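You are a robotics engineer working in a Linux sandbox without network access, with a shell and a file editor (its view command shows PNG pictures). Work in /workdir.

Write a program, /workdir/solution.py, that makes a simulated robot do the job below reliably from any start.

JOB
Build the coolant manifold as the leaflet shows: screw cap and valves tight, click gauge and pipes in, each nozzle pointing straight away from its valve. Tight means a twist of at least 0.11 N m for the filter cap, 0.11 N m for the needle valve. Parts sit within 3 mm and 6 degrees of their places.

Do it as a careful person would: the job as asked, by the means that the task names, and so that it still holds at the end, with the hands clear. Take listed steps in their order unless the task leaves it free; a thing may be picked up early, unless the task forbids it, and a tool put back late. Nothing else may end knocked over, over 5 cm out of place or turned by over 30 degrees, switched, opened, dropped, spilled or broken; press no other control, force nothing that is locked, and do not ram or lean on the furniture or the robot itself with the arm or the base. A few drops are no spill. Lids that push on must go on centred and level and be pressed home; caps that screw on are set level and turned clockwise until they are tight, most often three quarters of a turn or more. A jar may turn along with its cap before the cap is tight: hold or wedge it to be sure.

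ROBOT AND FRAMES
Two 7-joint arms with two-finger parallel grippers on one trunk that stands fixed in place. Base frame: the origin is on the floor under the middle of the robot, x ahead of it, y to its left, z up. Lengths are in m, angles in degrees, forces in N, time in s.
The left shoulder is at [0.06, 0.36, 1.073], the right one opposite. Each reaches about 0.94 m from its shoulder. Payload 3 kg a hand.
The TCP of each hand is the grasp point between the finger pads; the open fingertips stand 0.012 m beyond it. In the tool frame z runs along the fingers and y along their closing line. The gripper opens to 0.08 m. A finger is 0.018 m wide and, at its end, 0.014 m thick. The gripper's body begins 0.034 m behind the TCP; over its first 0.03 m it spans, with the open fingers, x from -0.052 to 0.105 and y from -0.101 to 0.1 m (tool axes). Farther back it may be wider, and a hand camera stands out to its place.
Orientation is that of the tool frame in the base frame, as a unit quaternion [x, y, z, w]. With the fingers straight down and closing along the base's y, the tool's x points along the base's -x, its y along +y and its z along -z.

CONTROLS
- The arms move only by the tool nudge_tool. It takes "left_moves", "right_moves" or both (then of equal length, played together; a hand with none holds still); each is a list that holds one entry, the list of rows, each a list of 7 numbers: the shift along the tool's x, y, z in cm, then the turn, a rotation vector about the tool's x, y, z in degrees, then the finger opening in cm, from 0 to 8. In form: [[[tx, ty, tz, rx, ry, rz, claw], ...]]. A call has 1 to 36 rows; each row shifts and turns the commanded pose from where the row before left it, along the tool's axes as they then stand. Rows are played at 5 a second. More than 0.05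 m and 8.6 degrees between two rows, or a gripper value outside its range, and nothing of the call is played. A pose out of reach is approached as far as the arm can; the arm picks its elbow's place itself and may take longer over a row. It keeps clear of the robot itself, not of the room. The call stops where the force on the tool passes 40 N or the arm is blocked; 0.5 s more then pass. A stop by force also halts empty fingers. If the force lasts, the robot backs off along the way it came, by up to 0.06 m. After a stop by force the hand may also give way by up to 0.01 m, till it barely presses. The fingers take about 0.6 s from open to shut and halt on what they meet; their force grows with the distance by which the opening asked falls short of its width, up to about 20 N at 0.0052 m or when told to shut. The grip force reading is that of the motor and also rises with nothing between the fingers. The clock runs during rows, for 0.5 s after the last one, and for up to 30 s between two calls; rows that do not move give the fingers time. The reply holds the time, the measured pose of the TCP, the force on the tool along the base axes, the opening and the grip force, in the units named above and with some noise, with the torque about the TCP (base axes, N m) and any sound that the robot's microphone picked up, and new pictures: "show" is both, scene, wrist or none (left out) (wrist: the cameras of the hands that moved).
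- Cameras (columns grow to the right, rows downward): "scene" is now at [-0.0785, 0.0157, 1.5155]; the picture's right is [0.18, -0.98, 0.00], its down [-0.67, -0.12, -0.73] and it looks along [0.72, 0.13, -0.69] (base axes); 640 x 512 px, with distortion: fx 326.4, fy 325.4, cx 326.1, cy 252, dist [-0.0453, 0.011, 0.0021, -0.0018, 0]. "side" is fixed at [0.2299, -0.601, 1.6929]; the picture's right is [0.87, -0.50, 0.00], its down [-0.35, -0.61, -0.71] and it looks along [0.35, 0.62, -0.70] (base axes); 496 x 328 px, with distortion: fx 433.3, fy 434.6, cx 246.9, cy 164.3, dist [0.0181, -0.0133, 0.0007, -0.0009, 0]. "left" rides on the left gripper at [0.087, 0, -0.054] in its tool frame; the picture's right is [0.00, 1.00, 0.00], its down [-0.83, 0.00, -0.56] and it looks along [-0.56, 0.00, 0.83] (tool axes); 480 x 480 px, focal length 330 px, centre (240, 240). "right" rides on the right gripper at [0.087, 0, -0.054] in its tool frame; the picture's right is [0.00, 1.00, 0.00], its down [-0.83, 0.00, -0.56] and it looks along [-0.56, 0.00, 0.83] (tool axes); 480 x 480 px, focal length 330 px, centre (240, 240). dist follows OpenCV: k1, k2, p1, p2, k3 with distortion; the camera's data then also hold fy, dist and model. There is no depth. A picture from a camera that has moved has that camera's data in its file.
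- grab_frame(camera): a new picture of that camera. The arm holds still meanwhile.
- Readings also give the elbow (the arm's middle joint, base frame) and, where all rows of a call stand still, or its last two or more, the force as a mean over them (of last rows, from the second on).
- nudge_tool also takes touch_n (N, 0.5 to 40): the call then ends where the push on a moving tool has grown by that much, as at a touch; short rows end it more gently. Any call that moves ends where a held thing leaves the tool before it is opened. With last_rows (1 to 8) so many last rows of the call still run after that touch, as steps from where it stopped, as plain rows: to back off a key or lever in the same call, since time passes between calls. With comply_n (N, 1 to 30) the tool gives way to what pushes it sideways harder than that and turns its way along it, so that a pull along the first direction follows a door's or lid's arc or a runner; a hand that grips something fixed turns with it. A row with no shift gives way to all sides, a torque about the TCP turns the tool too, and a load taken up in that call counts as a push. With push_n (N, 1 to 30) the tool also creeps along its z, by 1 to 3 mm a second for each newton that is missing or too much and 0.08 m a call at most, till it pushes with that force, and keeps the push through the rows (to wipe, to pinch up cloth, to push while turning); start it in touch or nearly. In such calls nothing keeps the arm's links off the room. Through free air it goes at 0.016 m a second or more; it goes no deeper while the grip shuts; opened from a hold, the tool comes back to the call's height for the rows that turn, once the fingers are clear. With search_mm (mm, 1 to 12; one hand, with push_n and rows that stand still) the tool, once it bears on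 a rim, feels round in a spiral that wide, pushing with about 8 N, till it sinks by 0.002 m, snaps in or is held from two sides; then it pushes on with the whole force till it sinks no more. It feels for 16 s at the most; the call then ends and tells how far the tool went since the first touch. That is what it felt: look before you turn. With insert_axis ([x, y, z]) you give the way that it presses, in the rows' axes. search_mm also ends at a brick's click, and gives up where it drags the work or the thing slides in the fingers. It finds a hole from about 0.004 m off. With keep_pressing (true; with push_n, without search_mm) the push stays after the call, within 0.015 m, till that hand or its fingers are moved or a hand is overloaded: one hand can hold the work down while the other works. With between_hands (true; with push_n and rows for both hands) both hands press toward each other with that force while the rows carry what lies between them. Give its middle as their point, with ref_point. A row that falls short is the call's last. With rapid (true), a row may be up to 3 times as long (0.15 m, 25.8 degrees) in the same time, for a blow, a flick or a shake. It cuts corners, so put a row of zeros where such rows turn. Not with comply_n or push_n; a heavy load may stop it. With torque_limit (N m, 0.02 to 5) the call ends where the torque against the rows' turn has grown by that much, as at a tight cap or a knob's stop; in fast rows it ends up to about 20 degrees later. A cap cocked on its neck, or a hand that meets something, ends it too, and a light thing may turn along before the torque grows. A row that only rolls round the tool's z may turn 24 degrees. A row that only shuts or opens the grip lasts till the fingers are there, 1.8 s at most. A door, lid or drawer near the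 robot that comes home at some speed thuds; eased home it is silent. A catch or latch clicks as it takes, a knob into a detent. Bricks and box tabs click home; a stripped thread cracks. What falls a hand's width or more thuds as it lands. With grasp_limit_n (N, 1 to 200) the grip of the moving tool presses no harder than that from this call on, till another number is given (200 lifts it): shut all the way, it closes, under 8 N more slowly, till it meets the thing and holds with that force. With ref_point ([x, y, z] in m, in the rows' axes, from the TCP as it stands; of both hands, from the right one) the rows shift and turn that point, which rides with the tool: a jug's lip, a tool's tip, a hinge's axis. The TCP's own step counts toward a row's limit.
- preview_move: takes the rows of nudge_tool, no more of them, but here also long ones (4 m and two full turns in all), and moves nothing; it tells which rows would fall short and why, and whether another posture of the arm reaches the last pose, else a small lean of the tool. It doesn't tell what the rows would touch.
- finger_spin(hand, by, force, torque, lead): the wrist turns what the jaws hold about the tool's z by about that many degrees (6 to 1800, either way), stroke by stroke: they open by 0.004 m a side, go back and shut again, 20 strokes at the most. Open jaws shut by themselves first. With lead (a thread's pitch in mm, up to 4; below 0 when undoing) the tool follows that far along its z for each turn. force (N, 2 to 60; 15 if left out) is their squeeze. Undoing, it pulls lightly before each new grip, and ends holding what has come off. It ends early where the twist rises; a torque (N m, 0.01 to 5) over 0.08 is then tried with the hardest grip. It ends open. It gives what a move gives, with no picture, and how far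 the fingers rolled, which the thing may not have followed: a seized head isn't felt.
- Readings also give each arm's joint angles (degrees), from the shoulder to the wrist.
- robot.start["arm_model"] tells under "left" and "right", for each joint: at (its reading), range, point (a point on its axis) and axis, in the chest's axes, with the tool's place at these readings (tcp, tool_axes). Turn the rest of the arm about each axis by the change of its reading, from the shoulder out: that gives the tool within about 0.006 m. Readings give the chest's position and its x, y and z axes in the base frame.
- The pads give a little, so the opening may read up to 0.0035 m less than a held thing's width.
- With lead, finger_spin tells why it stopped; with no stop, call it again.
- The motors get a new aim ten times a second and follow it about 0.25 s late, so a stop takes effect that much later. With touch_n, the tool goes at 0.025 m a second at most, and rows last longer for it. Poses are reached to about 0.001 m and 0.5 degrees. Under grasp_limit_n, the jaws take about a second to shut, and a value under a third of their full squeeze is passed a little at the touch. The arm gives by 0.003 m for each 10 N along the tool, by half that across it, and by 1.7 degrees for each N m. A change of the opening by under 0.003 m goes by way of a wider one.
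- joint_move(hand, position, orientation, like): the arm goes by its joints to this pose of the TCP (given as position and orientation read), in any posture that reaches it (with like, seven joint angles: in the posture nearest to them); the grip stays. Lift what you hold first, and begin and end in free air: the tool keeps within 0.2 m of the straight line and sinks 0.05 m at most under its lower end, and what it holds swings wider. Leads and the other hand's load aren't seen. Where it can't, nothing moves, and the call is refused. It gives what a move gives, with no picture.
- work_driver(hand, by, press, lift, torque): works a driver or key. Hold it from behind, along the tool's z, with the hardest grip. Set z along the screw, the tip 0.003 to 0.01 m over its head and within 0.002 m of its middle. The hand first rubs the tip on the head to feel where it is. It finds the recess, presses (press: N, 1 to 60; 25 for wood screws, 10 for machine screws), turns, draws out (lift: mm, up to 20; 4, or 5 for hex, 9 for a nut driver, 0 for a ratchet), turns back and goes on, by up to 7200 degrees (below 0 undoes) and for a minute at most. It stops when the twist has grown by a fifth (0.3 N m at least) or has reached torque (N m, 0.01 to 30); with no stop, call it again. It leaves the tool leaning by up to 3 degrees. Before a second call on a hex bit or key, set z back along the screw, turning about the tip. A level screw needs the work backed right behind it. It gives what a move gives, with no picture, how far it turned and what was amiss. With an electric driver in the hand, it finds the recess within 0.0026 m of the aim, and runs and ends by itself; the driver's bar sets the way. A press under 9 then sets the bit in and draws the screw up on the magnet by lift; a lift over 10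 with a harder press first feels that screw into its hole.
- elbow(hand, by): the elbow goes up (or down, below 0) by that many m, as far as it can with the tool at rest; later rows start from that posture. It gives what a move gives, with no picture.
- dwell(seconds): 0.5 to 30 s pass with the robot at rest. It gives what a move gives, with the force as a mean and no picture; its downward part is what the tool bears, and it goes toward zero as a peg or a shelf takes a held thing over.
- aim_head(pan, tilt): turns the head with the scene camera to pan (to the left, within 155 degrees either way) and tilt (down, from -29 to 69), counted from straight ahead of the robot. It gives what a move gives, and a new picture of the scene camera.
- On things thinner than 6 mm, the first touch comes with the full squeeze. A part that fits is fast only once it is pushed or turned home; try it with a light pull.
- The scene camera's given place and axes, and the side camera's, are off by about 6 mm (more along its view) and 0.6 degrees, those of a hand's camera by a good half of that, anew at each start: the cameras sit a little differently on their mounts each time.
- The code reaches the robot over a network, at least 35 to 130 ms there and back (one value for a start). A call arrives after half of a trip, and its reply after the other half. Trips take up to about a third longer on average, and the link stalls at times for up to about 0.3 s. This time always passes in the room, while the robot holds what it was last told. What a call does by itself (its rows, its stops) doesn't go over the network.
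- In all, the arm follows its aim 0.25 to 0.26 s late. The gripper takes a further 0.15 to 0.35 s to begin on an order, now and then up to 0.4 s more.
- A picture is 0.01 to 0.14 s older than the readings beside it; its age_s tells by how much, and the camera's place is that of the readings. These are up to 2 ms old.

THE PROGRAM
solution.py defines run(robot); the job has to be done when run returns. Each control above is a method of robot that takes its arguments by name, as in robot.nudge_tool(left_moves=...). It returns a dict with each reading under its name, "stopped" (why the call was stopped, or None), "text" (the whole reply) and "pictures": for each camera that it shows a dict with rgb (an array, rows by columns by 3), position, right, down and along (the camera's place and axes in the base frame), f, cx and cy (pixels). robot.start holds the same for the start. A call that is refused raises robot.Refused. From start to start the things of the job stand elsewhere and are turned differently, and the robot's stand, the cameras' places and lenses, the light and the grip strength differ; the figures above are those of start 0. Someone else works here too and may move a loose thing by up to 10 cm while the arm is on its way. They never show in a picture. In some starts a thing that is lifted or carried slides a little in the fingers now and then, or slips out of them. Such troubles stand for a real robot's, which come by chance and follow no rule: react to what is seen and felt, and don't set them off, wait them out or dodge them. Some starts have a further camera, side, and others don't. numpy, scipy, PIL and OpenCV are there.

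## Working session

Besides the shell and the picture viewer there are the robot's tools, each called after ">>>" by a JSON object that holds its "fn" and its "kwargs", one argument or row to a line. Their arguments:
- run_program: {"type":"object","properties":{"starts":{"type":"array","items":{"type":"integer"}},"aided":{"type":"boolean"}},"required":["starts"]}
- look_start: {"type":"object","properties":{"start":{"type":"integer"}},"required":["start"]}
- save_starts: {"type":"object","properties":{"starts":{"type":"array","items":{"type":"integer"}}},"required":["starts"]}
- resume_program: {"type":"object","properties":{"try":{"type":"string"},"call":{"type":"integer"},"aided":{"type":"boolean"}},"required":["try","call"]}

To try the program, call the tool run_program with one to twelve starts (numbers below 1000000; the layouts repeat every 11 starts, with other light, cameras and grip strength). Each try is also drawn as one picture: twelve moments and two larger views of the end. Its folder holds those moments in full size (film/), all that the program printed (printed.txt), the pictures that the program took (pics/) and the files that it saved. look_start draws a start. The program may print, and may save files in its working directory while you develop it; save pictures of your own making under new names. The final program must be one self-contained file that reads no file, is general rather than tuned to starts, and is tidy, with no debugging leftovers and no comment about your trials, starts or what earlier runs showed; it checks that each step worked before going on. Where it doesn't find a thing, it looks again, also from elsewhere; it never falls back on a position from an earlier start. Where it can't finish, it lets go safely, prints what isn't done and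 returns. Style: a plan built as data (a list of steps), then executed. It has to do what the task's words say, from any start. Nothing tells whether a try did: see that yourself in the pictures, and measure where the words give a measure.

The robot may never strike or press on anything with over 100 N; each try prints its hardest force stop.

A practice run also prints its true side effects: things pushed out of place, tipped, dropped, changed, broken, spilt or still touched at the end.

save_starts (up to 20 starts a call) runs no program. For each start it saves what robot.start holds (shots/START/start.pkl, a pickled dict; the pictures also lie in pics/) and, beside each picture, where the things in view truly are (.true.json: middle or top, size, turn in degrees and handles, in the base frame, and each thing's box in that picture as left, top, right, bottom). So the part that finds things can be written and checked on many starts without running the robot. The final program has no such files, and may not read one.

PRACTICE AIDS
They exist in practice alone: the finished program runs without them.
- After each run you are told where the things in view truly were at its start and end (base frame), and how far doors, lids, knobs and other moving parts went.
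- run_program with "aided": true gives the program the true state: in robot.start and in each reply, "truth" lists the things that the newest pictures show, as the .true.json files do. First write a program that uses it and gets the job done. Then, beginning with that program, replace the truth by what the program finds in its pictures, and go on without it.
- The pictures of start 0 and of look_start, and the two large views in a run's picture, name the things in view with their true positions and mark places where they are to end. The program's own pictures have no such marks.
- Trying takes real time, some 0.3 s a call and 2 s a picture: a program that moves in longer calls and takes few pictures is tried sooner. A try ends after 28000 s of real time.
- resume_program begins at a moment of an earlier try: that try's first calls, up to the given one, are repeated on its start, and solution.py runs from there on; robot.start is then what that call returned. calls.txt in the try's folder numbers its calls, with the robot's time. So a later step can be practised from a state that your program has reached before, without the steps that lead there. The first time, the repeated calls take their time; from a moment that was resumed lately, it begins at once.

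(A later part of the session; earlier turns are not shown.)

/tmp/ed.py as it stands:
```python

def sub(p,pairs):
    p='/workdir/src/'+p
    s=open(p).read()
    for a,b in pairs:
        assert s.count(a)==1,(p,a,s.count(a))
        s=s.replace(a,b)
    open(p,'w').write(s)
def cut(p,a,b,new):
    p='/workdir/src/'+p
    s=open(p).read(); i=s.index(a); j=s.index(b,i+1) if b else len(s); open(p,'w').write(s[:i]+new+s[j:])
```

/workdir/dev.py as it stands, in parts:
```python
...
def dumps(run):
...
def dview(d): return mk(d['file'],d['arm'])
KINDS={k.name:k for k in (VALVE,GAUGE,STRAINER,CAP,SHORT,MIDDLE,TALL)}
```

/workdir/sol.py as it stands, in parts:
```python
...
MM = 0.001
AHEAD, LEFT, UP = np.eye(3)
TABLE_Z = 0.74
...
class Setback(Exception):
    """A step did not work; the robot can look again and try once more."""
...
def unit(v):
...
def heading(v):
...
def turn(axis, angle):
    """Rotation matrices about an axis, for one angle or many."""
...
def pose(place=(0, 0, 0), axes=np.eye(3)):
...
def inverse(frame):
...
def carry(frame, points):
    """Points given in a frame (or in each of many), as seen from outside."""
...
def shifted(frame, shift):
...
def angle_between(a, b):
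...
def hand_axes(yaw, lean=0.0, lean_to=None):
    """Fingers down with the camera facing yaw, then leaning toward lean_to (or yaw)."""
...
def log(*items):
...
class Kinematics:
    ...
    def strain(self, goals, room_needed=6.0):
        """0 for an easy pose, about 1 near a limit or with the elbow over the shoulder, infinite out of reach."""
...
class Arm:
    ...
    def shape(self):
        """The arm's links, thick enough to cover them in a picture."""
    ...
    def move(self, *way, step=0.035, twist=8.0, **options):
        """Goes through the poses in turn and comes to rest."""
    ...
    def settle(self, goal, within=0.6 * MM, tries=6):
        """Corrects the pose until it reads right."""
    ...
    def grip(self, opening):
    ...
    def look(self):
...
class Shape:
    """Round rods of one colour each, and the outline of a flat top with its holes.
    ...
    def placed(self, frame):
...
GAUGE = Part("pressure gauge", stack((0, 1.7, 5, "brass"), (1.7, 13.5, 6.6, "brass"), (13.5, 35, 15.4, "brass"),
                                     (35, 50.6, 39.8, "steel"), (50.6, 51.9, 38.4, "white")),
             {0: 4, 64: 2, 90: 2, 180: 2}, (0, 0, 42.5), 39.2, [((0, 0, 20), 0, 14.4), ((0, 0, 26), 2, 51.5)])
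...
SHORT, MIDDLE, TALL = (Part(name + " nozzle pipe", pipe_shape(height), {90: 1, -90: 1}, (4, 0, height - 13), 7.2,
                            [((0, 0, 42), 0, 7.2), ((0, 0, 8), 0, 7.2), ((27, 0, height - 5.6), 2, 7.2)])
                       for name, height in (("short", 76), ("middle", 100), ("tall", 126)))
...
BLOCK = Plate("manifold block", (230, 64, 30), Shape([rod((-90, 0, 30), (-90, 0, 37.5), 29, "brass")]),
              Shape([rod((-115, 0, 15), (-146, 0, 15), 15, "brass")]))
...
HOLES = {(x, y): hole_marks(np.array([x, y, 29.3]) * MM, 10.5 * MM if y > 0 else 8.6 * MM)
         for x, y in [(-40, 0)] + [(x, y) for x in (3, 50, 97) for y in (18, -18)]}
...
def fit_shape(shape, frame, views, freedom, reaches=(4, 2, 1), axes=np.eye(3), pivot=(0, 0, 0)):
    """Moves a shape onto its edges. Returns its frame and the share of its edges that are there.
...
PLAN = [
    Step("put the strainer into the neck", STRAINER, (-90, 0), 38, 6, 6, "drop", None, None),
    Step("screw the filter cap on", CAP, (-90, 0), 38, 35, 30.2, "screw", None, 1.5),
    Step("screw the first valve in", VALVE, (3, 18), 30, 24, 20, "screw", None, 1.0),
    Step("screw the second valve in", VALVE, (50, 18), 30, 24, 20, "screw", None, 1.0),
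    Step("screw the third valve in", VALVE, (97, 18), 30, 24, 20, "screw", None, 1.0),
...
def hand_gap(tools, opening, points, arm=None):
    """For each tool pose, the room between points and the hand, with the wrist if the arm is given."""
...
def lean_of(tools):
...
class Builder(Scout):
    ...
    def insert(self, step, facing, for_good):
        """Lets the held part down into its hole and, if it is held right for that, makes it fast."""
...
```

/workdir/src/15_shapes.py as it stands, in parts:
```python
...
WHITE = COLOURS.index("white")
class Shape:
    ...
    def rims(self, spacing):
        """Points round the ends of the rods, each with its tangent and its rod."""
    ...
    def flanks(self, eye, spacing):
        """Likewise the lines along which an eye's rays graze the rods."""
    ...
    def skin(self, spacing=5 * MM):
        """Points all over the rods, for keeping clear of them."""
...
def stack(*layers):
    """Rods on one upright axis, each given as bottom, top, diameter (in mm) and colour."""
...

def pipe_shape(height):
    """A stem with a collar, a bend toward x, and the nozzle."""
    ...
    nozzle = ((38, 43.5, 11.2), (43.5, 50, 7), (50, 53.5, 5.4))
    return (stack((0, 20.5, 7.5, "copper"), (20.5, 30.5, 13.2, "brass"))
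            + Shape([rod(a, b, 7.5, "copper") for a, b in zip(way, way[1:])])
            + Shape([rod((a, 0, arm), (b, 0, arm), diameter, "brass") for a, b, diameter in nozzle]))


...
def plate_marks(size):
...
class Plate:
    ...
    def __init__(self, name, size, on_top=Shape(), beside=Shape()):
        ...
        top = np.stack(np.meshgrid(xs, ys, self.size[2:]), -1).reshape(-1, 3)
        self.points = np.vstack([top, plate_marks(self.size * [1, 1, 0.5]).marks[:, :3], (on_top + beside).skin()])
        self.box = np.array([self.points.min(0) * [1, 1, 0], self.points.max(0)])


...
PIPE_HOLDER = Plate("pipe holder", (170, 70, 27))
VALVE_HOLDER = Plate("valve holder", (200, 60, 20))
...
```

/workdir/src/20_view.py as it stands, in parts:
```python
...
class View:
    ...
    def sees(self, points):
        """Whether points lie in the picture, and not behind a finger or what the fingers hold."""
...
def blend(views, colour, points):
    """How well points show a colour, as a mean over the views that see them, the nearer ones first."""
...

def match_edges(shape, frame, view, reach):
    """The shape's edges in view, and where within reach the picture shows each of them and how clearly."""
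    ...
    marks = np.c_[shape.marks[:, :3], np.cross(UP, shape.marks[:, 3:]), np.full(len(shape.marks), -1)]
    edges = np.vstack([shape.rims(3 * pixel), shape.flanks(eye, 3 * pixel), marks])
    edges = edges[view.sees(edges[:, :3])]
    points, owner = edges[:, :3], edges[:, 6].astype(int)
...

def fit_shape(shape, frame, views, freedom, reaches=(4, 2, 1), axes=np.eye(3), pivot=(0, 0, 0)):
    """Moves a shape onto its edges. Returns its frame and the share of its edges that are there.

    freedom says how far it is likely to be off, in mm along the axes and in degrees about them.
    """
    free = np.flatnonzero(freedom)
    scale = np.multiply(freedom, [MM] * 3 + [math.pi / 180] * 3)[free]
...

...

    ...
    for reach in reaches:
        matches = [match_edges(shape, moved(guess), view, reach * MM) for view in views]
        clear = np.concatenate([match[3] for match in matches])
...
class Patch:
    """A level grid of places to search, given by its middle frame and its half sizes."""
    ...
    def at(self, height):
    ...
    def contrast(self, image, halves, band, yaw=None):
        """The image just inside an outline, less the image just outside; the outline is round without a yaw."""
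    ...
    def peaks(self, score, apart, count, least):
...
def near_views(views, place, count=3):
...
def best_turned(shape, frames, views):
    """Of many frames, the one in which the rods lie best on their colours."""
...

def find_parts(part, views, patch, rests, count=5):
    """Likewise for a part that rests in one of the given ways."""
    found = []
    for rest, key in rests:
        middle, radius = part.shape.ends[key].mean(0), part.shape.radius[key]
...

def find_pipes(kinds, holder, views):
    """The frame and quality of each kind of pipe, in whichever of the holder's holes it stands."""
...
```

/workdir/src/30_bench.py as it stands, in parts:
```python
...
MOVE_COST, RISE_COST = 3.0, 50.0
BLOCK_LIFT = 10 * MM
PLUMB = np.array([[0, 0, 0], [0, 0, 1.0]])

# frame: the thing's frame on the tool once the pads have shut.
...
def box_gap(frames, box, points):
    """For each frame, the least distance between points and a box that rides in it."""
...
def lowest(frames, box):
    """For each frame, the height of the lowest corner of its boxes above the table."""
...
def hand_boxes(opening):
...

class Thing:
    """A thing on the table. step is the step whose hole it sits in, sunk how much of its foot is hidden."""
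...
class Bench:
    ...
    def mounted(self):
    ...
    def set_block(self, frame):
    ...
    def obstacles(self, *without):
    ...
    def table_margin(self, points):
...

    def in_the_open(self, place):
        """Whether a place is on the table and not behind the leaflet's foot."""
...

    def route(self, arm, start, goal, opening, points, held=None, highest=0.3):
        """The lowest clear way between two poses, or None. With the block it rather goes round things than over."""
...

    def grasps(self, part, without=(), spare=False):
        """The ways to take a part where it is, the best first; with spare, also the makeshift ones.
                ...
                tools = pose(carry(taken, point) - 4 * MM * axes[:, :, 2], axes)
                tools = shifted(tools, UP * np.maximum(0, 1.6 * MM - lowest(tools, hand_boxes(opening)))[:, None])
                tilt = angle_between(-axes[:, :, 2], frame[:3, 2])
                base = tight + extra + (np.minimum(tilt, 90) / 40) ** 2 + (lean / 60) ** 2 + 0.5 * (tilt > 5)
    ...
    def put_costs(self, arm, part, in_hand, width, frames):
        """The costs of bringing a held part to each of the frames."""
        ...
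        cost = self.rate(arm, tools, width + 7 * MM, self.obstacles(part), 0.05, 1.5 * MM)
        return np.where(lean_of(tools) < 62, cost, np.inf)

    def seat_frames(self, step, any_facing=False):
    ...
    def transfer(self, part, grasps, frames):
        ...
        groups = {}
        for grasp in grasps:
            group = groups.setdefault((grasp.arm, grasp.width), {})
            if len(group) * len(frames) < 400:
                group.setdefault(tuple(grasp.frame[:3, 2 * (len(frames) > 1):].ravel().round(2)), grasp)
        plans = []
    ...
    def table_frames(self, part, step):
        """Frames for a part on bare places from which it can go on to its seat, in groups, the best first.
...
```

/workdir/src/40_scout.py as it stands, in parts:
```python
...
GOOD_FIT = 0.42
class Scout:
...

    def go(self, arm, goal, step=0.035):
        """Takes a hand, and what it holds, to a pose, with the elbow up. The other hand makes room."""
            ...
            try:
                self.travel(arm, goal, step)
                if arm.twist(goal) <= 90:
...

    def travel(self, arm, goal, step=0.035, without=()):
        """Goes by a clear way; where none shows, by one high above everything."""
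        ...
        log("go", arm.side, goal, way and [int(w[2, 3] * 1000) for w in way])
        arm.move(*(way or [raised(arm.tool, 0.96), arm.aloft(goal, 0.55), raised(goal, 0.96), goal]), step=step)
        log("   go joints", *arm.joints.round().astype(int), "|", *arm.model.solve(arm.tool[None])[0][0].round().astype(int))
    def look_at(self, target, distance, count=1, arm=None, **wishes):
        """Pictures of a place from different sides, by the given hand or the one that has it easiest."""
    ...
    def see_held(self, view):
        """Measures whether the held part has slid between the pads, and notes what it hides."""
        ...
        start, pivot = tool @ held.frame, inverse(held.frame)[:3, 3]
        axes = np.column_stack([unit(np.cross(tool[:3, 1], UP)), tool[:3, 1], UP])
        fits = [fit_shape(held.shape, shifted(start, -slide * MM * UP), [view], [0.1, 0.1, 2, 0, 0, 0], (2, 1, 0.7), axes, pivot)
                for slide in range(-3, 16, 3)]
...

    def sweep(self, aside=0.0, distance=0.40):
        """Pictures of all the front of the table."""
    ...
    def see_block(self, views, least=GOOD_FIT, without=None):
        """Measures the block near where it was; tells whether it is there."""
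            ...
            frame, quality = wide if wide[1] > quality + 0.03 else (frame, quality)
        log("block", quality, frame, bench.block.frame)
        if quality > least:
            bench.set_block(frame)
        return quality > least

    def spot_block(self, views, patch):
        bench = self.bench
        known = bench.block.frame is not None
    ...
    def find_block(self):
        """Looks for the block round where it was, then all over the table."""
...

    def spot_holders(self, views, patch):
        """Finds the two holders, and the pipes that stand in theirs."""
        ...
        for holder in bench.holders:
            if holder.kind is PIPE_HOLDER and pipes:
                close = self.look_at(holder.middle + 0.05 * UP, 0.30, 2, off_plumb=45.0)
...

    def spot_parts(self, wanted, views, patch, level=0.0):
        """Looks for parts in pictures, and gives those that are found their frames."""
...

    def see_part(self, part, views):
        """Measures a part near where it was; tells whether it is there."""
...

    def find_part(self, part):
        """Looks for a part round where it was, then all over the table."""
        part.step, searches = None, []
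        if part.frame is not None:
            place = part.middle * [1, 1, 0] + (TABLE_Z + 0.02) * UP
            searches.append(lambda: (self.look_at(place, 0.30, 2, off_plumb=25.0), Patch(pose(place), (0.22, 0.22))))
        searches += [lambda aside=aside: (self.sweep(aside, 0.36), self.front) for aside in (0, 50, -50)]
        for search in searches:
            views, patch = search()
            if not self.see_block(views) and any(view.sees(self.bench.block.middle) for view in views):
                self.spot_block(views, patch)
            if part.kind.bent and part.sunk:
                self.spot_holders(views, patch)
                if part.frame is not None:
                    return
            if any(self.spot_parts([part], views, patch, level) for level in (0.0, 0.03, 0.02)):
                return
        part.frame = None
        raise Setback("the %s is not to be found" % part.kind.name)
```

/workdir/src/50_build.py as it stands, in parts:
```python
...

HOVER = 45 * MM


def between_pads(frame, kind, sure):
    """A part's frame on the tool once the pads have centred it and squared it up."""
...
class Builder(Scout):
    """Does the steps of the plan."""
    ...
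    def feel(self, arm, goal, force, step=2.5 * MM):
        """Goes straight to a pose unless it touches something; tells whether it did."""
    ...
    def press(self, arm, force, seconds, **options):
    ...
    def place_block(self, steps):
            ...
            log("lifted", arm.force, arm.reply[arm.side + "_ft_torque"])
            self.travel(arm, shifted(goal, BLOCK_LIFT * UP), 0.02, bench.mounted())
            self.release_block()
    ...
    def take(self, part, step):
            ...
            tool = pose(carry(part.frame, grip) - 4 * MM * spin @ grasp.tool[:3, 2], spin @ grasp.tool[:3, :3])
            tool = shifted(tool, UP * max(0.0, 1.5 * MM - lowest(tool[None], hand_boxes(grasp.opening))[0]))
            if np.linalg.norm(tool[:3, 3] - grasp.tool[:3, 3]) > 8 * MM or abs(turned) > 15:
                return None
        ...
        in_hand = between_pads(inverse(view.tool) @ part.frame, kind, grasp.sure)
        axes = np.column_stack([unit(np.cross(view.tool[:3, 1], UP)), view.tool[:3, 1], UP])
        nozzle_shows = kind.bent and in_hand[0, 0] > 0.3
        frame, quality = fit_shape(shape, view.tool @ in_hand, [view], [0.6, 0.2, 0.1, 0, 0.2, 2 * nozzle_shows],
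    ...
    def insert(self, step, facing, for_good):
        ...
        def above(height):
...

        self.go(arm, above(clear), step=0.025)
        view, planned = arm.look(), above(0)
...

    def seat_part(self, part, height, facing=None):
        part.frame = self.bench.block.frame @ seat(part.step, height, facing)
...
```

```bash
cd /workdir; cat > t8.py <<'E'
import sys; sys.path.insert(0,'/workdir')
from dev import *
import re
for run in ['014_start15','014_start19','014_start20','014_start21','015_start22','015_start24','015_start25','015_start26','015_start28','015_start32']:
    L=[l.split(None,2) for l in open('runs/'+run+'/log.txt')]; H=[i for i,l in enumerate(L) if l[1]=='held']
    D=[d for d in dumps('runs/'+run) if d['tag']=='held']; seen=set()
    for i,d in zip(H,D):
        k=KINDS[d['kind']]
        nxt=[l for l in L[i+1:i+6] if l[1]=='down']
        if L[i+1][1]!='block' or not nxt or not (k.bent or k is GAUGE) or k.name in seen: continue
        seen.add(k.name)
        m=re.findall(r'\[([-\d.]+) ([-\d.]+) 740.0 y([-\d.]+)',L[i+1][2]); B,B0=[pose([float(x)/1e3,float(y)/1e3,.74],turn(UP,float(a))) for x,y,a in m]
        v=dview(d); T=v.tool; F=T@d['frame']; v.load=k.shape.placed(F)
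        axes = np.column_stack([unit(np.cross(T[:3, 1], UP)), T[:3, 1], UP])
        st=[s for s in PLAN if s.part is k][0]; c=np.array([*st.hole,30])*MM
        f1,q1=fit_shape(HOLES[st.hole],B,[v],[3,3,0,0,0,0],(1.5,1,.7),axes)
        marks=Shape(marks=np.vstack([BLOCK.shape.marks]+[m_.marks for h,m_ in HOLES.items() if h[1]<0 and h[0]>=st.hole[0] or (k is GAUGE and h[1]<=0)]))
        f3,q3=fit_shape(marks,B,[v],[3,3,0,0,0,.5],(1.5,1,.7),axes)
        f2,q2=fit_shape(Shape(k.shape.rods[:2]),F,[v],[2,2,0,0,0,0],(3,2,1,.7),axes)
        g=lambda a,b:'%5.1f %5.1f'%tuple(((a-b)@axes/MM)[:2])
        print(run[-2:],k.name[:5],'l%2d'%lean_of(T),'hole',g(carry(f1,c),carry(B,c)),'q%.1f'%q1,'| marks',g(carry(f3,c),carry(B,c)),'| before',g(carry(B0,c),carry(B,c)),'| foot',g(f2[:3,3],F[:3,3]),'q%.1f'%q2,'| down',nxt[0][2].strip())
E
python3 t8.py
```

```text
15 press l 0 hole  -0.5  -0.1 q0.8 | marks  -0.5  -0.1 | before  -0.5   0.2 | foot   0.0   0.0 q0.0 | down 28.3
15 short l25 hole   0.7   0.8 q0.2 | marks   0.0   0.1 | before  -0.3  -0.1 | foot   0.0   0.0 q0.0 | down 25.3
15 middl l 4 hole   0.3   0.3 q0.8 | marks  -0.0   0.2 | before   0.0   0.1 | foot   0.0   0.0 q0.0 | down 9.23
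15 tall  l24 hole  -0.3   0.5 q0.7 | marks  -0.3   0.6 | before  -0.4   0.4 | foot   0.0   0.0 q0.0 | down 27.5
19 press l 0 hole  -0.1  -0.1 q0.8 | marks   0.1  -0.0 | before  -0.1   0.6 | foot   0.0   0.0 q0.0 | down 18.5
19 short l 9 hole  -0.0  -0.4 q0.7 | marks  -0.0  -0.1 | before   0.3  -0.2 | foot   0.0   0.0 q0.0 | down 27.9
19 middl l 0 hole   0.1   0.2 q0.6 | marks   0.1   0.3 | before   0.2   0.2 | foot   0.0   0.0 q0.0 | down 27.8
19 tall  l 0 hole  -0.1  -0.0 q0.7 | marks  -0.1   0.1 | before   0.4  -0.1 | foot   0.0   0.0 q0.0 | down 9.21
20 press l 0 hole  -0.0  -0.0 q0.8 | marks  -0.0   0.0 | before   0.4   0.4 | foot   0.0   0.0 q0.0 | down 19.2
20 short l25 hole   0.7   0.9 q0.3 | marks   0.0   0.1 | before  -0.6  -0.2 | foot   0.0   0.0 q0.0 | down 28.7
20 middl l 0 hole  -0.1  -0.1 q0.6 | marks  -0.0   0.0 | before   0.2   0.2 | foot   0.0   0.0 q0.0 | down 28.1
20 tall  l10 hole  -0.6   0.5 q0.6 | marks  -0.5   0.7 | before  -0.3   0.6 | foot   0.0   0.0 q0.0 | down 27.8
21 press l 0 hole  -0.0   0.0 q0.8 | marks  -0.1   0.1 | before   0.0  -0.8 | foot   0.0   0.0 q0.0 | down 28.7
21 short l 4 hole   0.2   0.3 q0.6 | marks  -0.0   0.0 | before  -0.1  -0.4 | foot   0.0   0.0 q0.0 | down 29.2
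22 press l20 hole  -0.2   0.1 q0.8 | marks   0.1   0.0 | before   0.2  -0.3 | foot   0.0   0.0 q0.0 | down 29
22 short l19 hole   0.0   0.2 q0.6 | marks  -0.0   0.1 | before  -0.2  -0.2 | foot   0.0   0.0 q0.0 | down 29.7
22 middl l 0 hole  -0.0   0.2 q0.8 | marks  -0.1   0.2 | before   0.0   0.1 | foot   0.0   0.0 q0.0 | down 29
22 tall  l10 hole   0.2  -0.0 q0.8 | marks  -0.0   0.0 | before   0.1  -0.3 | foot   0.0   0.0 q0.0 | down 10.4
24 press l 0 hole  -0.3   0.1 q0.8 | marks  -0.3  -0.0 | before  -0.6   0.1 | foot   0.0   0.0 q0.0 | down 19
24 short l34 hole   0.0   0.0 q0.0 | marks   0.3   0.5 | before  -0.6   0.1 | foot   0.0   0.0 q0.0 | down 29
24 middl l25 hole   0.3   0.4 q0.7 | marks   0.1   0.3 | before  -0.2   0.4 | foot   0.0   0.0 q0.0 | down 9.72
24 tall  l14 hole  -0.3   0.6 q0.8 | marks  -0.4   0.8 | before  -0.6   0.4 | foot   0.0   0.0 q0.0 | down 9.39
25 press l50 hole   1.4   0.3 q0.6 | marks   1.1  -0.2 | before  -0.5  -0.5 | foot   0.0   0.0 q0.0 | down 28.6
25 short l20 hole   0.3  -0.1 q0.8 | marks   0.4  -0.0 | before  -0.0   0.2 | foot   0.0   0.0 q0.0 | down 28.7
26 press l 0 hole  -0.3  -0.0 q0.8 | marks  -0.1   0.0 | before  -0.8   0.0 | foot   0.0   0.0 q0.0 | down 19.2
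26 short l19 hole  -0.2   0.1 q0.5 | marks  -0.0   0.1 | before  -0.4  -0.1 | foot   0.0   0.0 q0.0 | down 27.6
26 middl l 4 hole  -0.3   0.0 q0.5 | marks  -0.1   0.2 | before   0.6   0.3 | foot   0.0   0.0 q0.0 | down 28
26 tall  l24 hole  -1.5   0.9 q0.5 | marks  -1.5   1.2 | before  -1.4   1.0 | foot   0.0   0.0 q0.0 | down 8.93
28 press l 9 hole  -0.0   0.1 q0.8 | marks  -0.0  -0.1 | before  -0.4   0.5 | foot   0.0   0.0 q0.0 | down 28.1
32 press l 0 hole  -0.1   0.0 q0.8 | marks   0.0   0.0 | before  -1.0  -0.9 | foot   0.0   0.0 q0.0 | down 29
32 short l20 hole  -0.1  -0.0 q0.7 | marks  -0.0  -0.1 | before  -0.2  -0.4 | foot   0.0   0.0 q0.0 | down 25.4
32 middl l 0 hole  -0.2   0.3 q0.6 | marks  -0.0   0.2 | before  -0.5   0.2 | foot   0.0   0.0 q0.0 | down 29.2
32 tall  l 0 hole  -1.0   1.1 q0.6 | marks  -0.7   1.0 | before  -0.7   0.7 | foot   0.0   0.0 q0.0 | down 9.9
```

```bash
cd /workdir; python3 - <<'E'
exec(open('/tmp/ed.py').read())
# --- marks-only refinement
sub('20_view.py',[('def match_edges(shape, frame, view, reach):','def match_edges(shape, frame, view, reach, flat=False):'),
('''    edges = np.vstack([shape.rims(3 * pixel), shape.flanks(eye, 3 * pixel), marks])
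''','''    edges = marks if flat else np.vstack([shape.rims(3 * pixel), shape.flanks(eye, 3 * pixel), marks])
'''),
('axes=np.eye(3), pivot=(0, 0, 0)):','axes=np.eye(3), pivot=(0, 0, 0), flat=False):'),
('''in mm along the axes and in degrees about them.
''','''in mm along the axes and in degrees about them.
    With flat, only the marks count, and the rods merely hide them.
'''),
('view, reach * MM) for view','view, reach * MM, flat) for view'),
('''def find_pipes(''','''def find_propped(part, views, patch, count=6):
    """Likewise for a part that lies any way round, as when it leans on something."""
    shape, key = part.shape, part.rests[0][1]
    middle, radius = shape.ends[key].mean(0), shape.radius[key]
    levels = TABLE_Z + np.arange(8, 70, 5) * MM
    scores = np.array([patch.contrast(blend(views, min(shape.colour[key], WHITE), patch.at(level)), [radius * 1.1, 0], radius)
                       for level in levels])
    chance, found = np.random.default_rng(0), []
    for spot in patch.peaks(scores.max(0), radius, count, 0.1):
        place = patch.at(levels[scores[:, spot[0], spot[1]].argmax()])[spot]
        near = near_views(views, place)
        if near:
            frame = pose(place)
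            for shift, spin, tries in ((0, 9.0, 4000), (2 * MM, 0.15, 600), (1 * MM, 0.06, 600)):
                spins = Rotation.from_rotvec(chance.normal(0, spin, (tries, 3))).as_matrix()
                frames = frame @ pose(chance.normal(0, shift, (tries, 3)), spins) @ pose(-middle)
                frame = best_turned(shape, frames[lowest(frames, shape.ends[..., None, :].repeat(2, -2)) > 0], near) @ pose(middle)
            found.append(fit_shape(shape, frame @ pose(-middle), near, [5, 5, 5, 10, 10, 10], (6, 4, 3, 2, 1, 1), pivot=middle))
    return found


def find_pipes(''')])
sub('40_scout.py',[('''        log("block", quality, frame, bench.block.frame)
        if quality > least:
            bench.set_block(frame)
''','''        if quality > least:
            frame = fit_shape(shape, frame, views, [1, 1, 0, 0, 0, 0.4], (1.5, 1, 0.7), flat=True)[0]
            log("block", quality, frame, bench.block.frame)
            bench.set_block(frame)
        else: log("noblock", quality)
''')])
cut('40_scout.py','''    def spot_parts(''','''    def see_part(''','''    def spot_parts(self, wanted, views, patch, propped=False):
        """Looks for parts in pictures, and gives those that are found their frames."""
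        bench, wanted, hits = self.bench, list(wanted), []
        for kind in {part.kind: None for part in wanted}:
            hits += [(quality, frame, kind) for frame, quality in find_parts(kind, views, patch)]
            if propped:
                hits += [(quality - 0.05, frame, kind) for frame, quality in find_propped(kind, views, patch)]
        for quality, frame, kind in sorted(hits, key=lambda hit: -hit[0]):
            part = next((part for part in wanted if part.kind is kind), None)
            if part and quality > GOOD_FIT and bench.is_free(carry(frame, kind.points.mean(0)), wanted):
                log(kind.name, quality, frame, part.frame)
                part.frame = frame
                part.sunk = max(0.0, bench.floor(frame[:3, 3], 0.0) + TABLE_Z - frame[2, 3] - 1 * MM) * part.upright
                wanted.remove(part)
        return not wanted

''')
cut('40_scout.py','''    def find_part(''',None,'''    def find_part(self, part):
        """Looks for a part round where it was, then all over the table."""
        searches = [lambda aside=aside: (self.sweep(aside, 0.36), self.front) for aside in (0, 50, -50)]
        if part.frame is not None:
            place = part.middle * [1, 1, 0] + (TABLE_Z + 0.02) * UP
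            searches.insert(0, lambda: (self.look_at(place, 0.28, 3, off_plumb=30.0), Patch(pose(place), (0.22, 0.22))))
        part.step, part.fast = None, False
        for search in searches:
            views, patch = search()
            part.frame = None
            if not self.see_block(views) and any(view.sees(self.bench.block.middle) for view in views):
                self.spot_block(views, patch)
            self.spot_holders(views, patch, part.kind.bent)
            if part.frame is not None or self.spot_parts([part], views, patch, True):
                return
        raise Setback("the %s is not to be found" % part.kind.name)


''')
sub('40_scout.py',[('def spot_holders(self, views, patch):','def spot_holders(self, views, patch, with_pipes=True):'),
('if holder.kind is PIPE_HOLDER and pipes:','if holder.kind is PIPE_HOLDER and pipes and with_pipes:')])
sub('20_view.py',[('''def find_parts(part, views, patch, rests, count=5):
    """Likewise for a part that rests in one of the given ways."""''','''def find_parts(part, views, patch, count=6):
    """Likewise for a part that rests on the table."""'''),('for rest, key in rests:','for rest, key in part.rests:')])
cut('30_bench.py','''    def in_the_open(''','''    def route(''','''    def floor(self, place, reach):
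        """The height above the table of the highest flat top within reach of a place."""
        return max([plate.kind.size[2] for plate in [self.block] + self.holders
                    if np.all(abs(carry(inverse(plate.frame), place)[:2]) < plate.kind.size[:2] / 2 + reach)], default=0.0)

    def is_free(self, place, without):
        """Whether a place is over the table, not behind the leaflet's foot, and not taken by a known thing."""
        if len(self.leaflet) and cv2.pointPolygonTest(cv2.convexHull(np.float32(self.leaflet[:, :2])), tuple(place[:2]), False) > 0:
            return False
        taken = np.vstack([self.obstacles(self.block, *self.holders, *without), carry(self.block.frame, BLOCK.fittings)])
        return (self.table_margin(place) > -0.01 and place[2] > TABLE_Z + self.floor(place, -2 * MM)
                and np.linalg.norm(taken - place, axis=1).min() > 8 * MM)

''')
sub('15_shapes.py',[('''        self.points = np.vstack([top, plate_marks(self.size * [1, 1, 0.5]).marks[:, :3], (on_top + beside).skin()])
''','''        self.fittings = (on_top + beside).skin()
        self.points = np.vstack([top, plate_marks(self.size * [1, 1, 0.5]).marks[:, :3], self.fittings])
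''')])
# --- grasps: keep above whatever the part lies on; transfer only among grasps that can end upright enough
sub('30_bench.py',[('''                tools = shifted(tools, UP * np.maximum(0, 1.6 * MM - lowest(tools, hand_boxes(opening)))[:, None])
''','''                tools = self.above_floor(tools, opening, carry(taken, point))
'''),
('''    def grasps(self, part''','''    def above_floor(self, tools, opening, grip):
        """Tool poses raised until the fingers clear what a part lies on."""
        floor = self.floor(grip, 10 * MM)
        floor = floor + 1.2 * MM if 0 < floor < grip[2] - TABLE_Z else 0.0
        return shifted(tools, UP * np.maximum(0, floor + 1.6 * MM - lowest(tools, hand_boxes(opening)))[:, None])

    def grasps(self, part'''),
('''        for grasp in grasps:
            group = groups''','''        for grasp in grasps:
            if lean_of(frames @ inverse(grasp.frame)).min() > MOST_LEAN:
                continue
            group = groups'''),
('lean_of(tools) < 62','lean_of(tools) < MOST_LEAN'),
('BLOCK_LIFT = 10 * MM\n','BLOCK_LIFT = 10 * MM\nMOST_LEAN = 62.0\n')])
sub('50_build.py',[('''            tool = shifted(tool, UP * max(0.0, 1.5 * MM - lowest(tool[None], hand_boxes(grasp.opening))[0]))
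''','''            tool = self.bench.above_floor(tool[None], grasp.opening, carry(part.frame, grip))[0]
''')])
# --- insertion
cut('50_build.py','''        self.go(arm, above(clear), step=0.025)''','''    def seat_part(''','''        self.go(arm, above(clear))
        view, planned = arm.look(), above(0)
        self.see_held(view)
        if not self.see_block([view]):
            return self.find_block()
        if np.linalg.norm((above(0) - planned)[:2, 3]) > 10 * MM:
            return None
        arm.heard = ""
        if part.kind.bent:
            shift = self.find_mouth(above, step.rim, self.see_foot(view))
            touched = shift is not None and self.feel(arm, shifted(above(step.rest + (-7 if for_good else 6)), shift), 3, 1.5 * MM)
        else:
            arm.settle(above(clear - 14), 0.4 * MM)
            touched = self.feel(arm, above(step.rest + (-7 if for_good else 1.5)), 3, 1.5 * MM)
        log("down", foot(), ((arm.tool - above(foot()))[:3, 3] / MM).round(1))
        if touched and for_good and step.rest + 1.5 < foot() < step.rim - 1.5:
            self.press(arm, 7, 3)
        if touched and not part.kind.bent and foot() > step.rest + (1.8 if for_good else 4):
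            self.press(arm, 8 if for_good else 2, 2, search_mm=4)
            log("searched", foot(), arm.reply["text"].split("first touch")[-1][:30])
        for force in (10, 16):
            if touched and for_good and step.fastening == "click" and "snap" not in arm.heard and -3 < foot() - step.rest < 4:
                self.press(arm, force, 2)
        log("in", foot(), arm.heard)
        if "snap" not in arm.heard and not -5 < foot() - step.rest < (12 if part.kind.bent and not for_good else 4):
            arm.move(shifted(arm.tool, (clear - foot()) * MM * UP), step=5 * MM)
            raise Setback("the %s doesn't go into its hole" % part.kind.name)
        part.step, part.fast = step, step.fastening == "drop" or "snap" in arm.heard
        self.seat_part(part, step.home if part.fast else step.rest, facing)
        if step.fastening == "screw" and lean_of(arm.tool) < 3:
            self.held = None
            return self.spin(arm, part)
        return self.let_go(arm)

    def find_mouth(self, above, rim, aim):
        """Dips the held pipe's foot at spots round its aim until it sinks in; returns the shift to go on with, or None.

        A pipe would swing between the pads if its foot were dragged over the block, so it is lifted for each new spot.
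        """
        arm, height = self.held.arm, rim + 6
        axes = pad_axes(arm.tool)[:, :2]
        for hop in HOPS:
            shift = aim + axes @ hop * MM
            arm.settle(shifted(above(height), shift), 0.4 * MM)
            touched = self.feel(arm, shifted(above(rim - 8), shift), 7, 1 * MM)
            height = (arm.tool[2, 3] - above(0)[2, 3]) / MM
            log("hop", hop, height, ((arm.tool - above(height))[:3, 3] @ axes / MM).round(1), (shift @ axes / MM).round(1))
            if not touched or height < rim - 4:
                return axes[:, 1] * (shift @ axes[:, 1])
            height += 3
            arm.move(shifted(arm.tool, 3 * MM * UP))
        return None

''')
sub('50_build.py',[('HOVER = 45 * MM\n','''HOVER = 45 * MM
HOPS = [(0, 0), (1.6, 0), (-1.6, 0), (0.8, 1.4), (-0.8, -1.4), (-0.8, 1.4), (0.8, -1.4), (3.2, 0), (-3.2, 0),
        (2.4, 1.4), (-2.4, -1.4), (-2.4, 1.4), (2.4, -1.4), (4.8, 0), (-4.8, 0)]
'''),
('''        axes = np.column_stack([unit(np.cross(view.tool[:3, 1], UP)), view.tool[:3, 1], UP])
''','''        axes = pad_axes(view.tool)
''')])
sub('30_bench.py',[('''class Thing:''','''def pad_axes(tool):
    """Level along the pads, across them, and up."""
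    return np.column_stack([unit(np.cross(tool[:3, 1], UP)), tool[:3, 1], UP])


class Thing:''')])
sub('40_scout.py',[('''        axes = np.column_stack([unit(np.cross(tool[:3, 1], UP)), tool[:3, 1], UP])
''','''        axes = pad_axes(tool)
'''),
('''    def sweep(''','''    def see_foot(self, view):
        """How far the hand has to shift because the held pipe's foot hangs off its place."""
        start, axes = view.tool @ self.held.frame, pad_axes(view.tool)
        view.load = Shape()
        fits = [fit_shape(PIPE_FOOT, shifted(start, along * MM * axes[:, 0]), [view], [2, 2, 0, 0, 0, 0], (2, 1, 0.7), axes)
                for along in range(-6, 7, 2)]
        frame, quality = max(fits, key=lambda fit: fit[1] - 15 * np.linalg.norm((fit[0] - start)[:3, 3]))
        log("foot", quality, ((frame - start)[:3, 3] @ axes / MM).round(1))
        return (start - frame)[:3, 3] * [1, 1, 0] * (quality > 0.3)

    def sweep('''),
('def go(self, arm, goal, step=0.035):','def go(self, arm, goal):'),('self.travel(arm, goal, step)','self.travel(arm, goal)'),
('def travel(self, arm, goal, step=0.035, without=()):','def travel(self, arm, goal, without=()):'),
('goal]), step=step)','goal]), step=0.02 if self.held else 0.035)')])
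sub('50_build.py',[('BLOCK_LIFT * UP), 0.02, bench.mounted())','BLOCK_LIFT * UP), bench.mounted())')])
sub('15_shapes.py',[('''def pipe_shape(height):''','''PIPE_FOOT = stack((0, 20.5, 7.5, "copper"), (20.5, 30.5, 13.6, "brass"))


def pipe_shape(height):'''),('''    return (stack((0, 20.5, 7.5, "copper"), (20.5, 30.5, 13.2, "brass"))
            + Shape(''','''    return (PIPE_FOOT + Shape(''')])
E
sh build.sh; cat > t10.py <<'E'
# offline: chains of grasps for dropped parts
from t9 import *
def chain(b,p,s):
    B=Builder.__new__(Builder); B.bench=b; out=[]
    for _ in range(6):
        g=B.choose_grasp(p,s)
        if not g: return out+['NONE']
        o='%s%d'%(g.arm.side[0],lean_of(g.tool))+('' if g.tool[2,0]<=1e-3 else 'low')
        for anyf in (False,True) if g.sure or s.facing is None else (True,):
            fr=b.seat_frames(s,anyf); c=b.put_costs(g.arm,p,g.frame,g.width,fr)
            if np.isfinite(c.min()): break
        if np.isfinite(c.min()):
            F=fr[c.argmin()]; T=F@inverse(g.frame); out.append(o+'>seat%d%s'%(lean_of(T),'' if T[2,0]<=1e-3 else 'low'))
            if not anyf: return out
            p.step=s; B.seat_part(p,s.rest,heading((inverse(b.block.frame)@F)[:3,0])); continue
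        p.step=None; p.sunk=0
        for fr in b.table_frames(p,s):
            c=b.put_costs(g.arm,p,g.frame,g.width,shifted(fr,2*MM*UP))
            if np.isfinite(c.min()): p.frame=fr[c.argmin()]; break
        else: return out+[o+'>NOPLACE']
        out.append(o+'>table(t%d)'%angle_between(p.frame[:3,2],UP))
    return out+['LOOP']
GOAL={0:(.65,.03,90),1:(.64,.03,90),2:(.66,.02,90),3:(.68,.105,-137),4:(.61,-.02,91),6:(.69,.16,105),8:(.62,.1,75),9:(.62,.05,90),10:(.61,-.02,91)}
for seed in range(int(sys.argv[1]),int(sys.argv[2])):
    r=np.random.default_rng(seed); L=r.choice(list(GOAL)); b=copy.deepcopy(BS[L]); b.unknown=.045
    K={k.name:k for k in (*KINDS.values(),BLOCK,PIPE_HOLDER,VALVE_HOLDER)}
    for t in b.parts+b.holders+[b.block]: t.kind=K[t.kind.name]
    k=int(r.choice(eval(sys.argv[3]))); s=PLAN[k]; p=b.parts[k]; B=Builder.__new__(Builder); B.bench=b
    x,y,a=GOAL[L]; b.block.frame=pose([x,y,.74],turn(UP,a))
    for q in b.parts[6:]: q.sunk=.02
    for q,st in list(zip(b.parts,PLAN))[:k]: q.step=st; B.seat_part(q,st.home)
    src=p.frame[:3,3]; p.sunk=0
    for _ in range(999):
        rests=[x for x in p.kind.rests if x[0][2,2]<.9]; rest=rests[r.integers(len(rests))][0]; c=src+(b.block.frame[:3,3]-src)*r.uniform(0,.6)+r.normal(0,.05,3)
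        p.frame=pose(c*[1,1,0],turn(UP,r.uniform(0,360)))@shifted(rest,-carry(rest,p.kind.box.mean(0))*[1,1,0])
        P=carry(p.frame,p.kind.points)
        if b.table_margin(P).min()>0 and box_gap(pose(P[::3]),PLUMB,b.obstacles(p)).min()>.002: break
    t=time.time(); gap=box_gap(pose(P[::3]),PLUMB,b.obstacles(p)).min()
    print(seed,'L%d'%L,p.kind.name[:6],'t%d'%angle_between(p.frame[:3,2],UP),c[:2].round(2),'foot->%d'%heading(-p.frame[:3,2]),'gap%d'%(gap/MM),*chain(b,p,s),'t%.0f'%(time.time()-t),flush=True)
E
export OMP_NUM_THREADS=1 OPENBLAS_NUM_THREADS=1; (timeout 500 python3 t10.py 0 24 "[6,7,8]" > /tmp/r1.txt 2>&1 &); timeout 500 python3 t10.py 30 60 "[0,1,2,4,5]" > /tmp/r2.txt 2>&1; sleep 45; cat /tmp/r1.txt /tmp/r2.txt
```

```text
0 L9 middle t89 [ 0.66 -0.15] foot->90 gap5 r9>table(t89) l50low>seat39 l0>seat0 t10
1 L4 middle t89 [ 0.71 -0.15] foot->-152 gap11 r9low>table(t89) r9>table(t89) r9>table(t89) r9>table(t89) r9>table(t89) r9>table(t89) LOOP t21
2 L9 short  t89 [ 0.69 -0.05] foot->50 gap5 r9>table(t89) r50low>table(t89) r50low>table(t89) r50low>table(t89) r50low>table(t89) r50low>table(t89) LOOP t16
3 L9 short  t89 [ 0.67 -0.07] foot->-97 gap2 r9>table(t89) r9>table(t89) r9>table(t89) r9>table(t89) r9>table(t89) r9>table(t89) LOOP t20
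4 L8 tall n t89 [ 0.7 -0.1] foot->81 gap19 l9>table(t89) l9low>table(t89) l9low>table(t89) l9low>table(t89) l9low>table(t89) l9low>table(t89) LOOP t17
5 L8 tall n t89 [ 0.77 -0.  ] foot->-122 gap39 l9low>table(t89) l50low>seat39 l0>seat0 t7
6 L4 middle t89 [ 0.69 -0.19] foot->-58 gap11 r9low>table(t89) r9>table(t89) r9>table(t89) r9>table(t89) r9>table(t89) r9>table(t89) LOOP t17
7 L10 middle t89 [ 0.64 -0.22] foot->-49 gap12 r9low>table(t89) r9low>table(t89) r9low>table(t89) r9low>table(t89) r9low>table(t89) r9low>table(t89) LOOP t17
8 L8 short  t89 [ 0.78 -0.04] foot->2 gap15 l50low>seat39 r4>seat4 t4
9 L3 tall n t89 [0.8  0.04] foot->-140 gap67 NONE t1
30 L0 filter t89 [ 0.59 -0.09] foot->42 gap11 l50low>seat39 t1
31 L4 pressu t63 [0.66 0.34] foot->84 gap3 l0>table(t63) l29>seat34low l0>seat0 t5
32 L9 gauze  t89 [ 0.67 -0.11] foot->-155 gap19 r14low>table(t89) r29>table(t0) r0>seat0 t11
33 L9 needle t82 [0.73 0.17] foot->2 gap43 l19low>table(t82) l29>seat52low t5
34 L0 gauze  t89 [0.81 0.1 ] foot->13 gap97 r49low>table(t0) r0>seat0 t5
35 L0 filter t89 [ 0.75 -0.03] foot->100 gap39 r4>table(t89) r29>seat59low t6
36 L3 gauze  t89 [ 0.61 -0.21] foot->-86 gap118 l29>table(t0) l0>seat0 t3
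37 L1 needle t180 [0.77 0.58] foot->83 gap58 NONE t1
38 L2 needle t82 [0.65 0.31] foot->30 gap22 l50low>seat32 t1
39 L10 needle t180 [0.56 0.36] foot->-32 gap92 NONE t3
40 L6 needle t180 [0.61 0.28] foot->-40 gap13 NONE t2
41 L6 pressu t180 [0.82 0.53] foot->-85 gap52 NONE t1
42 L0 needle t180 [ 0.7  -0.02] foot->4 gap11 NONE t2
43 L4 needle t82 [0.74 0.17] foot->0 gap107 l34low>seat47 t1
44 L8 gauze  t89 [0.58 0.16] foot->-161 gap2 l19low>table(t89) l29>table(t0) l0>seat0 t7
45 L10 needle t180 [0.63 0.37] foot->-17 gap27 NONE t2
46 L4 pressu t64 [0.64 0.3 ] foot->-43 gap29 l29>seat34low l0>seat0 t2
47 L0 needle t180 [0.56 0.03] foot->162 gap44 NONE t3
48 L1 filter t89 [ 0.62 -0.14] foot->127 gap2 r0>table(t89) r50low>seat39 t4
49 L0 filter t89 [ 0.65 -0.14] foot->94 gap8 r50low>seat39 t1
50 L9 needle t180 [0.58 0.19] foot->113 gap13 NONE t2
51 L3 pressu t180 [0.78 0.42] foot->20 gap57 NONE t1
52 L10 needle t82 [0.66 0.22] foot->-126 gap17 l50low>seat31 t1
53 L8 gauze  t89 [0.57 0.2 ] foot->19 gap4 l50low>table(t0) l0>seat0 t5
54 L2 filter t89 [ 0.72 -0.05] foot->-106 gap3 r0>table(t89) r50low>seat39 t4
55 L10 pressu t180 [0.71 0.09] foot->-16 gap53 NONE t3
56 L3 needle t82 [0.79 0.25] foot->-51 gap33 l24>seat57low t1
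57 L0 needle t180 [0.72 0.09] foot->-115 gap31 NONE t3
58 L4 filter t89 [ 0.61 -0.22] foot->-77 gap36 r24low>table(t89) r29>seat60low t6
59 L9 needle t180 [0.83 0.42] foot->92 gap76 NONE t2
```

```bash
cd /workdir; grep -h " carry " runs/015_*/log.txt runs/014_*/log.txt | awk '{print $4,$5,$7,"served",$NF}' | tr '\n' ';'; echo; cat > t8.py <<'E'
from t9 import *
GOAL={0:(.65,.03,90),3:(.68,.105,-137),4:(.61,-.02,91),6:(.69,.16,105),8:(.62,.1,75),9:(.66,0,-90)}
K={k.name:k for k in (*KINDS.values(),BLOCK,PIPE_HOLDER,VALVE_HOLDER)}
for L,(x,y,a) in GOAL.items():
  for k in (6,7,8):
    b=copy.deepcopy(BS[L]); B=Builder.__new__(Builder); B.bench=b
    for t in b.parts+b.holders+[b.block]: t.kind=K[t.kind.name]
    b.block.frame=pose([x,y,.74],turn(UP,a)); p=b.parts[k]
    for q,st in list(zip(b.parts,PLAN))[:k]: q.step=st; B.seat_part(q,st.home)
    rest=p.kind.rests[0][0]; out=[]
    for yaw,lean in ((0,50),(0,40),(180,-30)):
        ax=hand_axes(heading(-rest[:3,2])+yaw,lean); pt=carry(rest,UP*max(.042,p.kind.grip[2]-.018))
        T=b.above_floor(pose(pt-.004*ax[:,2],ax)[None],.02,pt)[0]; H=inverse(T)@rest
        for hole in (PLAN[k],PLAN[8]):
            out.append('/'.join('%d'%np.isfinite(b.put_costs(arm,p,H,.0072,b.seat_frames(hole,True))).sum() for arm in b.arms))
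        out.append('(%d) |'%(lean_of(inverse(H))))
    print(L,p.kind.name[:5],*out)
E
python3 t8.py
```

```text
[685.7 37.0 y30.0 served 9;[768.0 146.7 y60.0 served 1;[642.0 18.0 y90.0 served 8;[685.4 105.4 y-135.0 served 9;[649.1 80.4 y89.0 served 9;[692.6 162.6 y106.0 served 9;[609.0 -15.0 y90.0 served 9;[650.0 -328.0 y-90.0 served 9;[650.0 -328.0 y-90.0 served 9;[650.0 -328.0 y-90.0 served 9;[649.5 -306.9 y-105.0 served 9;[701.0 -298.7 y120.0 served 9;[650.0 76.0 y90.0 served 9;[612.8 -451.3 y-164.0 served 9;[673.0 530.0 y-90.0 served 6;[667.5 104.9 y75.0 served 9;[609.0 -32.0 y90.0 served 9;[625.0 -57.0 y90.0 served 9;
0 short 4/1 7/2 (39) | 3/0 5/2 (49) | 0/0 0/0 (59) |
0 middl 11/7 14/10 (39) | 8/5 10/7 (49) | 6/1 6/1 (59) |
0 tall  11/7 11/7 (39) | 10/8 10/8 (49) | 6/1 6/1 (59) |
3 short 6/7 10/8 (39) | 3/6 7/7 (49) | 0/0 0/0 (59) |
3 middl 8/12 15/14 (39) | 7/9 11/11 (49) | 0/6 0/6 (59) |
3 tall  10/13 10/13 (39) | 10/10 10/10 (49) | 1/6 1/6 (59) |
4 short 5/3 8/4 (39) | 3/1 7/2 (49) | 0/0 0/0 (59) |
4 middl 11/8 15/11 (39) | 10/6 11/7 (49) | 6/0 7/0 (59) |
4 tall  12/7 12/7 (39) | 12/7 12/7 (49) | 7/0 7/0 (59) |
6 short 5/0 8/0 (39) | 3/0 7/0 (49) | 0/0 0/0 (59) |
6 middl 11/5 15/5 (39) | 9/5 11/5 (49) | 7/5 4/4 (59) |
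6 tall  12/4 12/4 (39) | 11/4 11/4 (49) | 7/5 7/5 (59) |
8 short 4/2 9/2 (39) | 3/1 7/2 (49) | 0/0 0/0 (59) |
8 middl 9/6 16/8 (39) | 8/6 12/6 (49) | 7/1 3/1 (59) |
8 tall  10/5 10/5 (39) | 11/7 11/7 (49) | 7/2 7/2 (59) |
9 short 7/7 8/9 (39) | 6/4 5/6 (49) | 0/0 0/0 (59) |
9 middl 7/9 11/14 (39) | 6/6 7/9 (49) | 0/4 0/4 (59) |
9 tall  7/9 7/9 (39) | 7/7 7/7 (49) | 1/7 1/7 (59) |
```

```bash
cd /workdir; cat > t8.py <<'E'
from t9 import *
K={k.name:k for k in (*KINDS.values(),BLOCK,PIPE_HOLDER,VALVE_HOLDER)}
for k in (6,7,8):
  for side in (0,1):
    b=copy.deepcopy(BS[4]); b.parts=b.parts[k:k+1]; b.holders=[]; p=b.parts[0]; p.kind=K[p.kind.name]; rest=p.kind.rests[side][0]
    p.frame=pose([.65,-.3,0],turn(UP,180-heading(rest[:3,2])))@rest
    g=b.grasps(p,spare=True)
    print(p.kind.name,side,'foot->',heading(-p.frame[:3,2]),sorted({(round(lean_of(inverse(x.frame))),round(x.frame[:3,3]@x.frame[:3,2]*-1e3),round(x.opening*1e3)) for x in g if lean_of(inverse(x.frame))<62}))
E
python3 t8.py
```

```text
short nozzle pipe 0 foot-> -1.2722218725854067e-14 []
short nozzle pipe 1 foot-> -1.2722218725854067e-14 []
middle nozzle pipe 0 foot-> -1.2722218725854067e-14 [(40, 72, 13), (40, 72, 17), (40, 72, 23)]
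middle nozzle pipe 1 foot-> -1.2722218725854067e-14 [(40, 72, 13), (40, 72, 17), (40, 72, 23)]
tall nozzle pipe 0 foot-> -1.2722218725854067e-14 [(40, 98, 17), (40, 98, 23)]
tall nozzle pipe 1 foot-> -1.2722218725854067e-14 [(40, 98, 17), (40, 98, 23)]
```

```bash
cd /workdir; cat >> t8.py <<'E'
for kind in (SHORT,MIDDLE):
  rest=kind.rests[0][0]; fr=pose([.65,-.3,0],turn(UP,180-heading(rest[:3,2])))@rest; own=carry(fr,kind.points)
  for z in (max(.042,kind.grip[2]-.018),.038):
    pt=carry(fr,UP*z); lean=np.arange(-30,56,5.); ax=hand_axes(0*lean,lean); T=b.above_floor(pose(pt-.004*ax[:,:,2],ax),.023,pt)
    print(kind.name,z); print(' in',(carry(inverse(T),pt)[:,[0,2]]*1e3).round().astype(int).tolist()); print(' gap',(hand_gap(T,.023,own)*1e3).round(1),(hand_gap(T,.0106,own)*1e3).round(1)); print(' strain',b.arms[1].model.strain(T).round(1))
E
python3 t8.py | tail -16
```

```text
 gap [ 4.7  4.7  4.7  4.7  4.7  4.7  4.7  4.7  4.7  4.7  4.7  4.7  4.9  8.5
 14.5 21.9 30.1 38.6] [ 0.4  0.   0.   0.   0.   0.   0.   0.   0.   0.   0.   0.5  0.5  3.9
 11.7 19.8 28.3 37.2]
 strain [0.  0.  0.  0.  0.  0.  0.  0.  0.  0.  0.1 0.2 0.6 inf inf inf inf inf]
middle nozzle pipe 0.069
 in [[-3, 10], [-3, 10], [-2, 9], [-1, 9], [-1, 9], [0, 8], [0, 7], [0, 8], [1, 9], [1, 9], [2, 9], [3, 10], [3, 10], [9, 17], [17, 24], [26, 30], [35, 34], [46, 36]]
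 gap [ 7.4  6.9  6.6  6.7  7.2  7.3  7.5  7.6  7.7  7.7  7.7  7.7  7.7  9.5
 14.8 23.2 32.1 41. ] [ 1.5  1.5  1.5  1.1  1.3  1.5  1.5  1.5  1.5  1.5  1.5  1.5  1.5  4.6
 12.1 21.  30.4 39.7]
 strain [0.  0.  0.  0.  0.  0.  0.  0.  0.  0.  0.1 0.4 inf inf inf inf inf inf]
middle nozzle pipe 0.038
 in [[-3, 10], [-3, 10], [-2, 9], [-1, 9], [-1, 9], [0, 8], [0, 7], [0, 8], [1, 9], [1, 9], [2, 9], [3, 10], [3, 10], [9, 17], [17, 24], [26, 30], [35, 34], [46, 36]]
 gap [ 4.7  4.7  4.7  4.7  4.7  4.7  4.7  4.7  4.7  4.7  4.7  4.7  4.9  8.5
 14.4 21.9 30.1 33. ] [ 0.4  0.   0.   0.   0.   0.   0.   0.   0.   0.   0.   0.5  0.5  3.2
 11.5 19.8 28.3 33. ]
 strain [0.  0.  0.  0.  0.  0.  0.  0.  0.  0.  0.1 0.2 0.6 inf inf inf inf inf]
```

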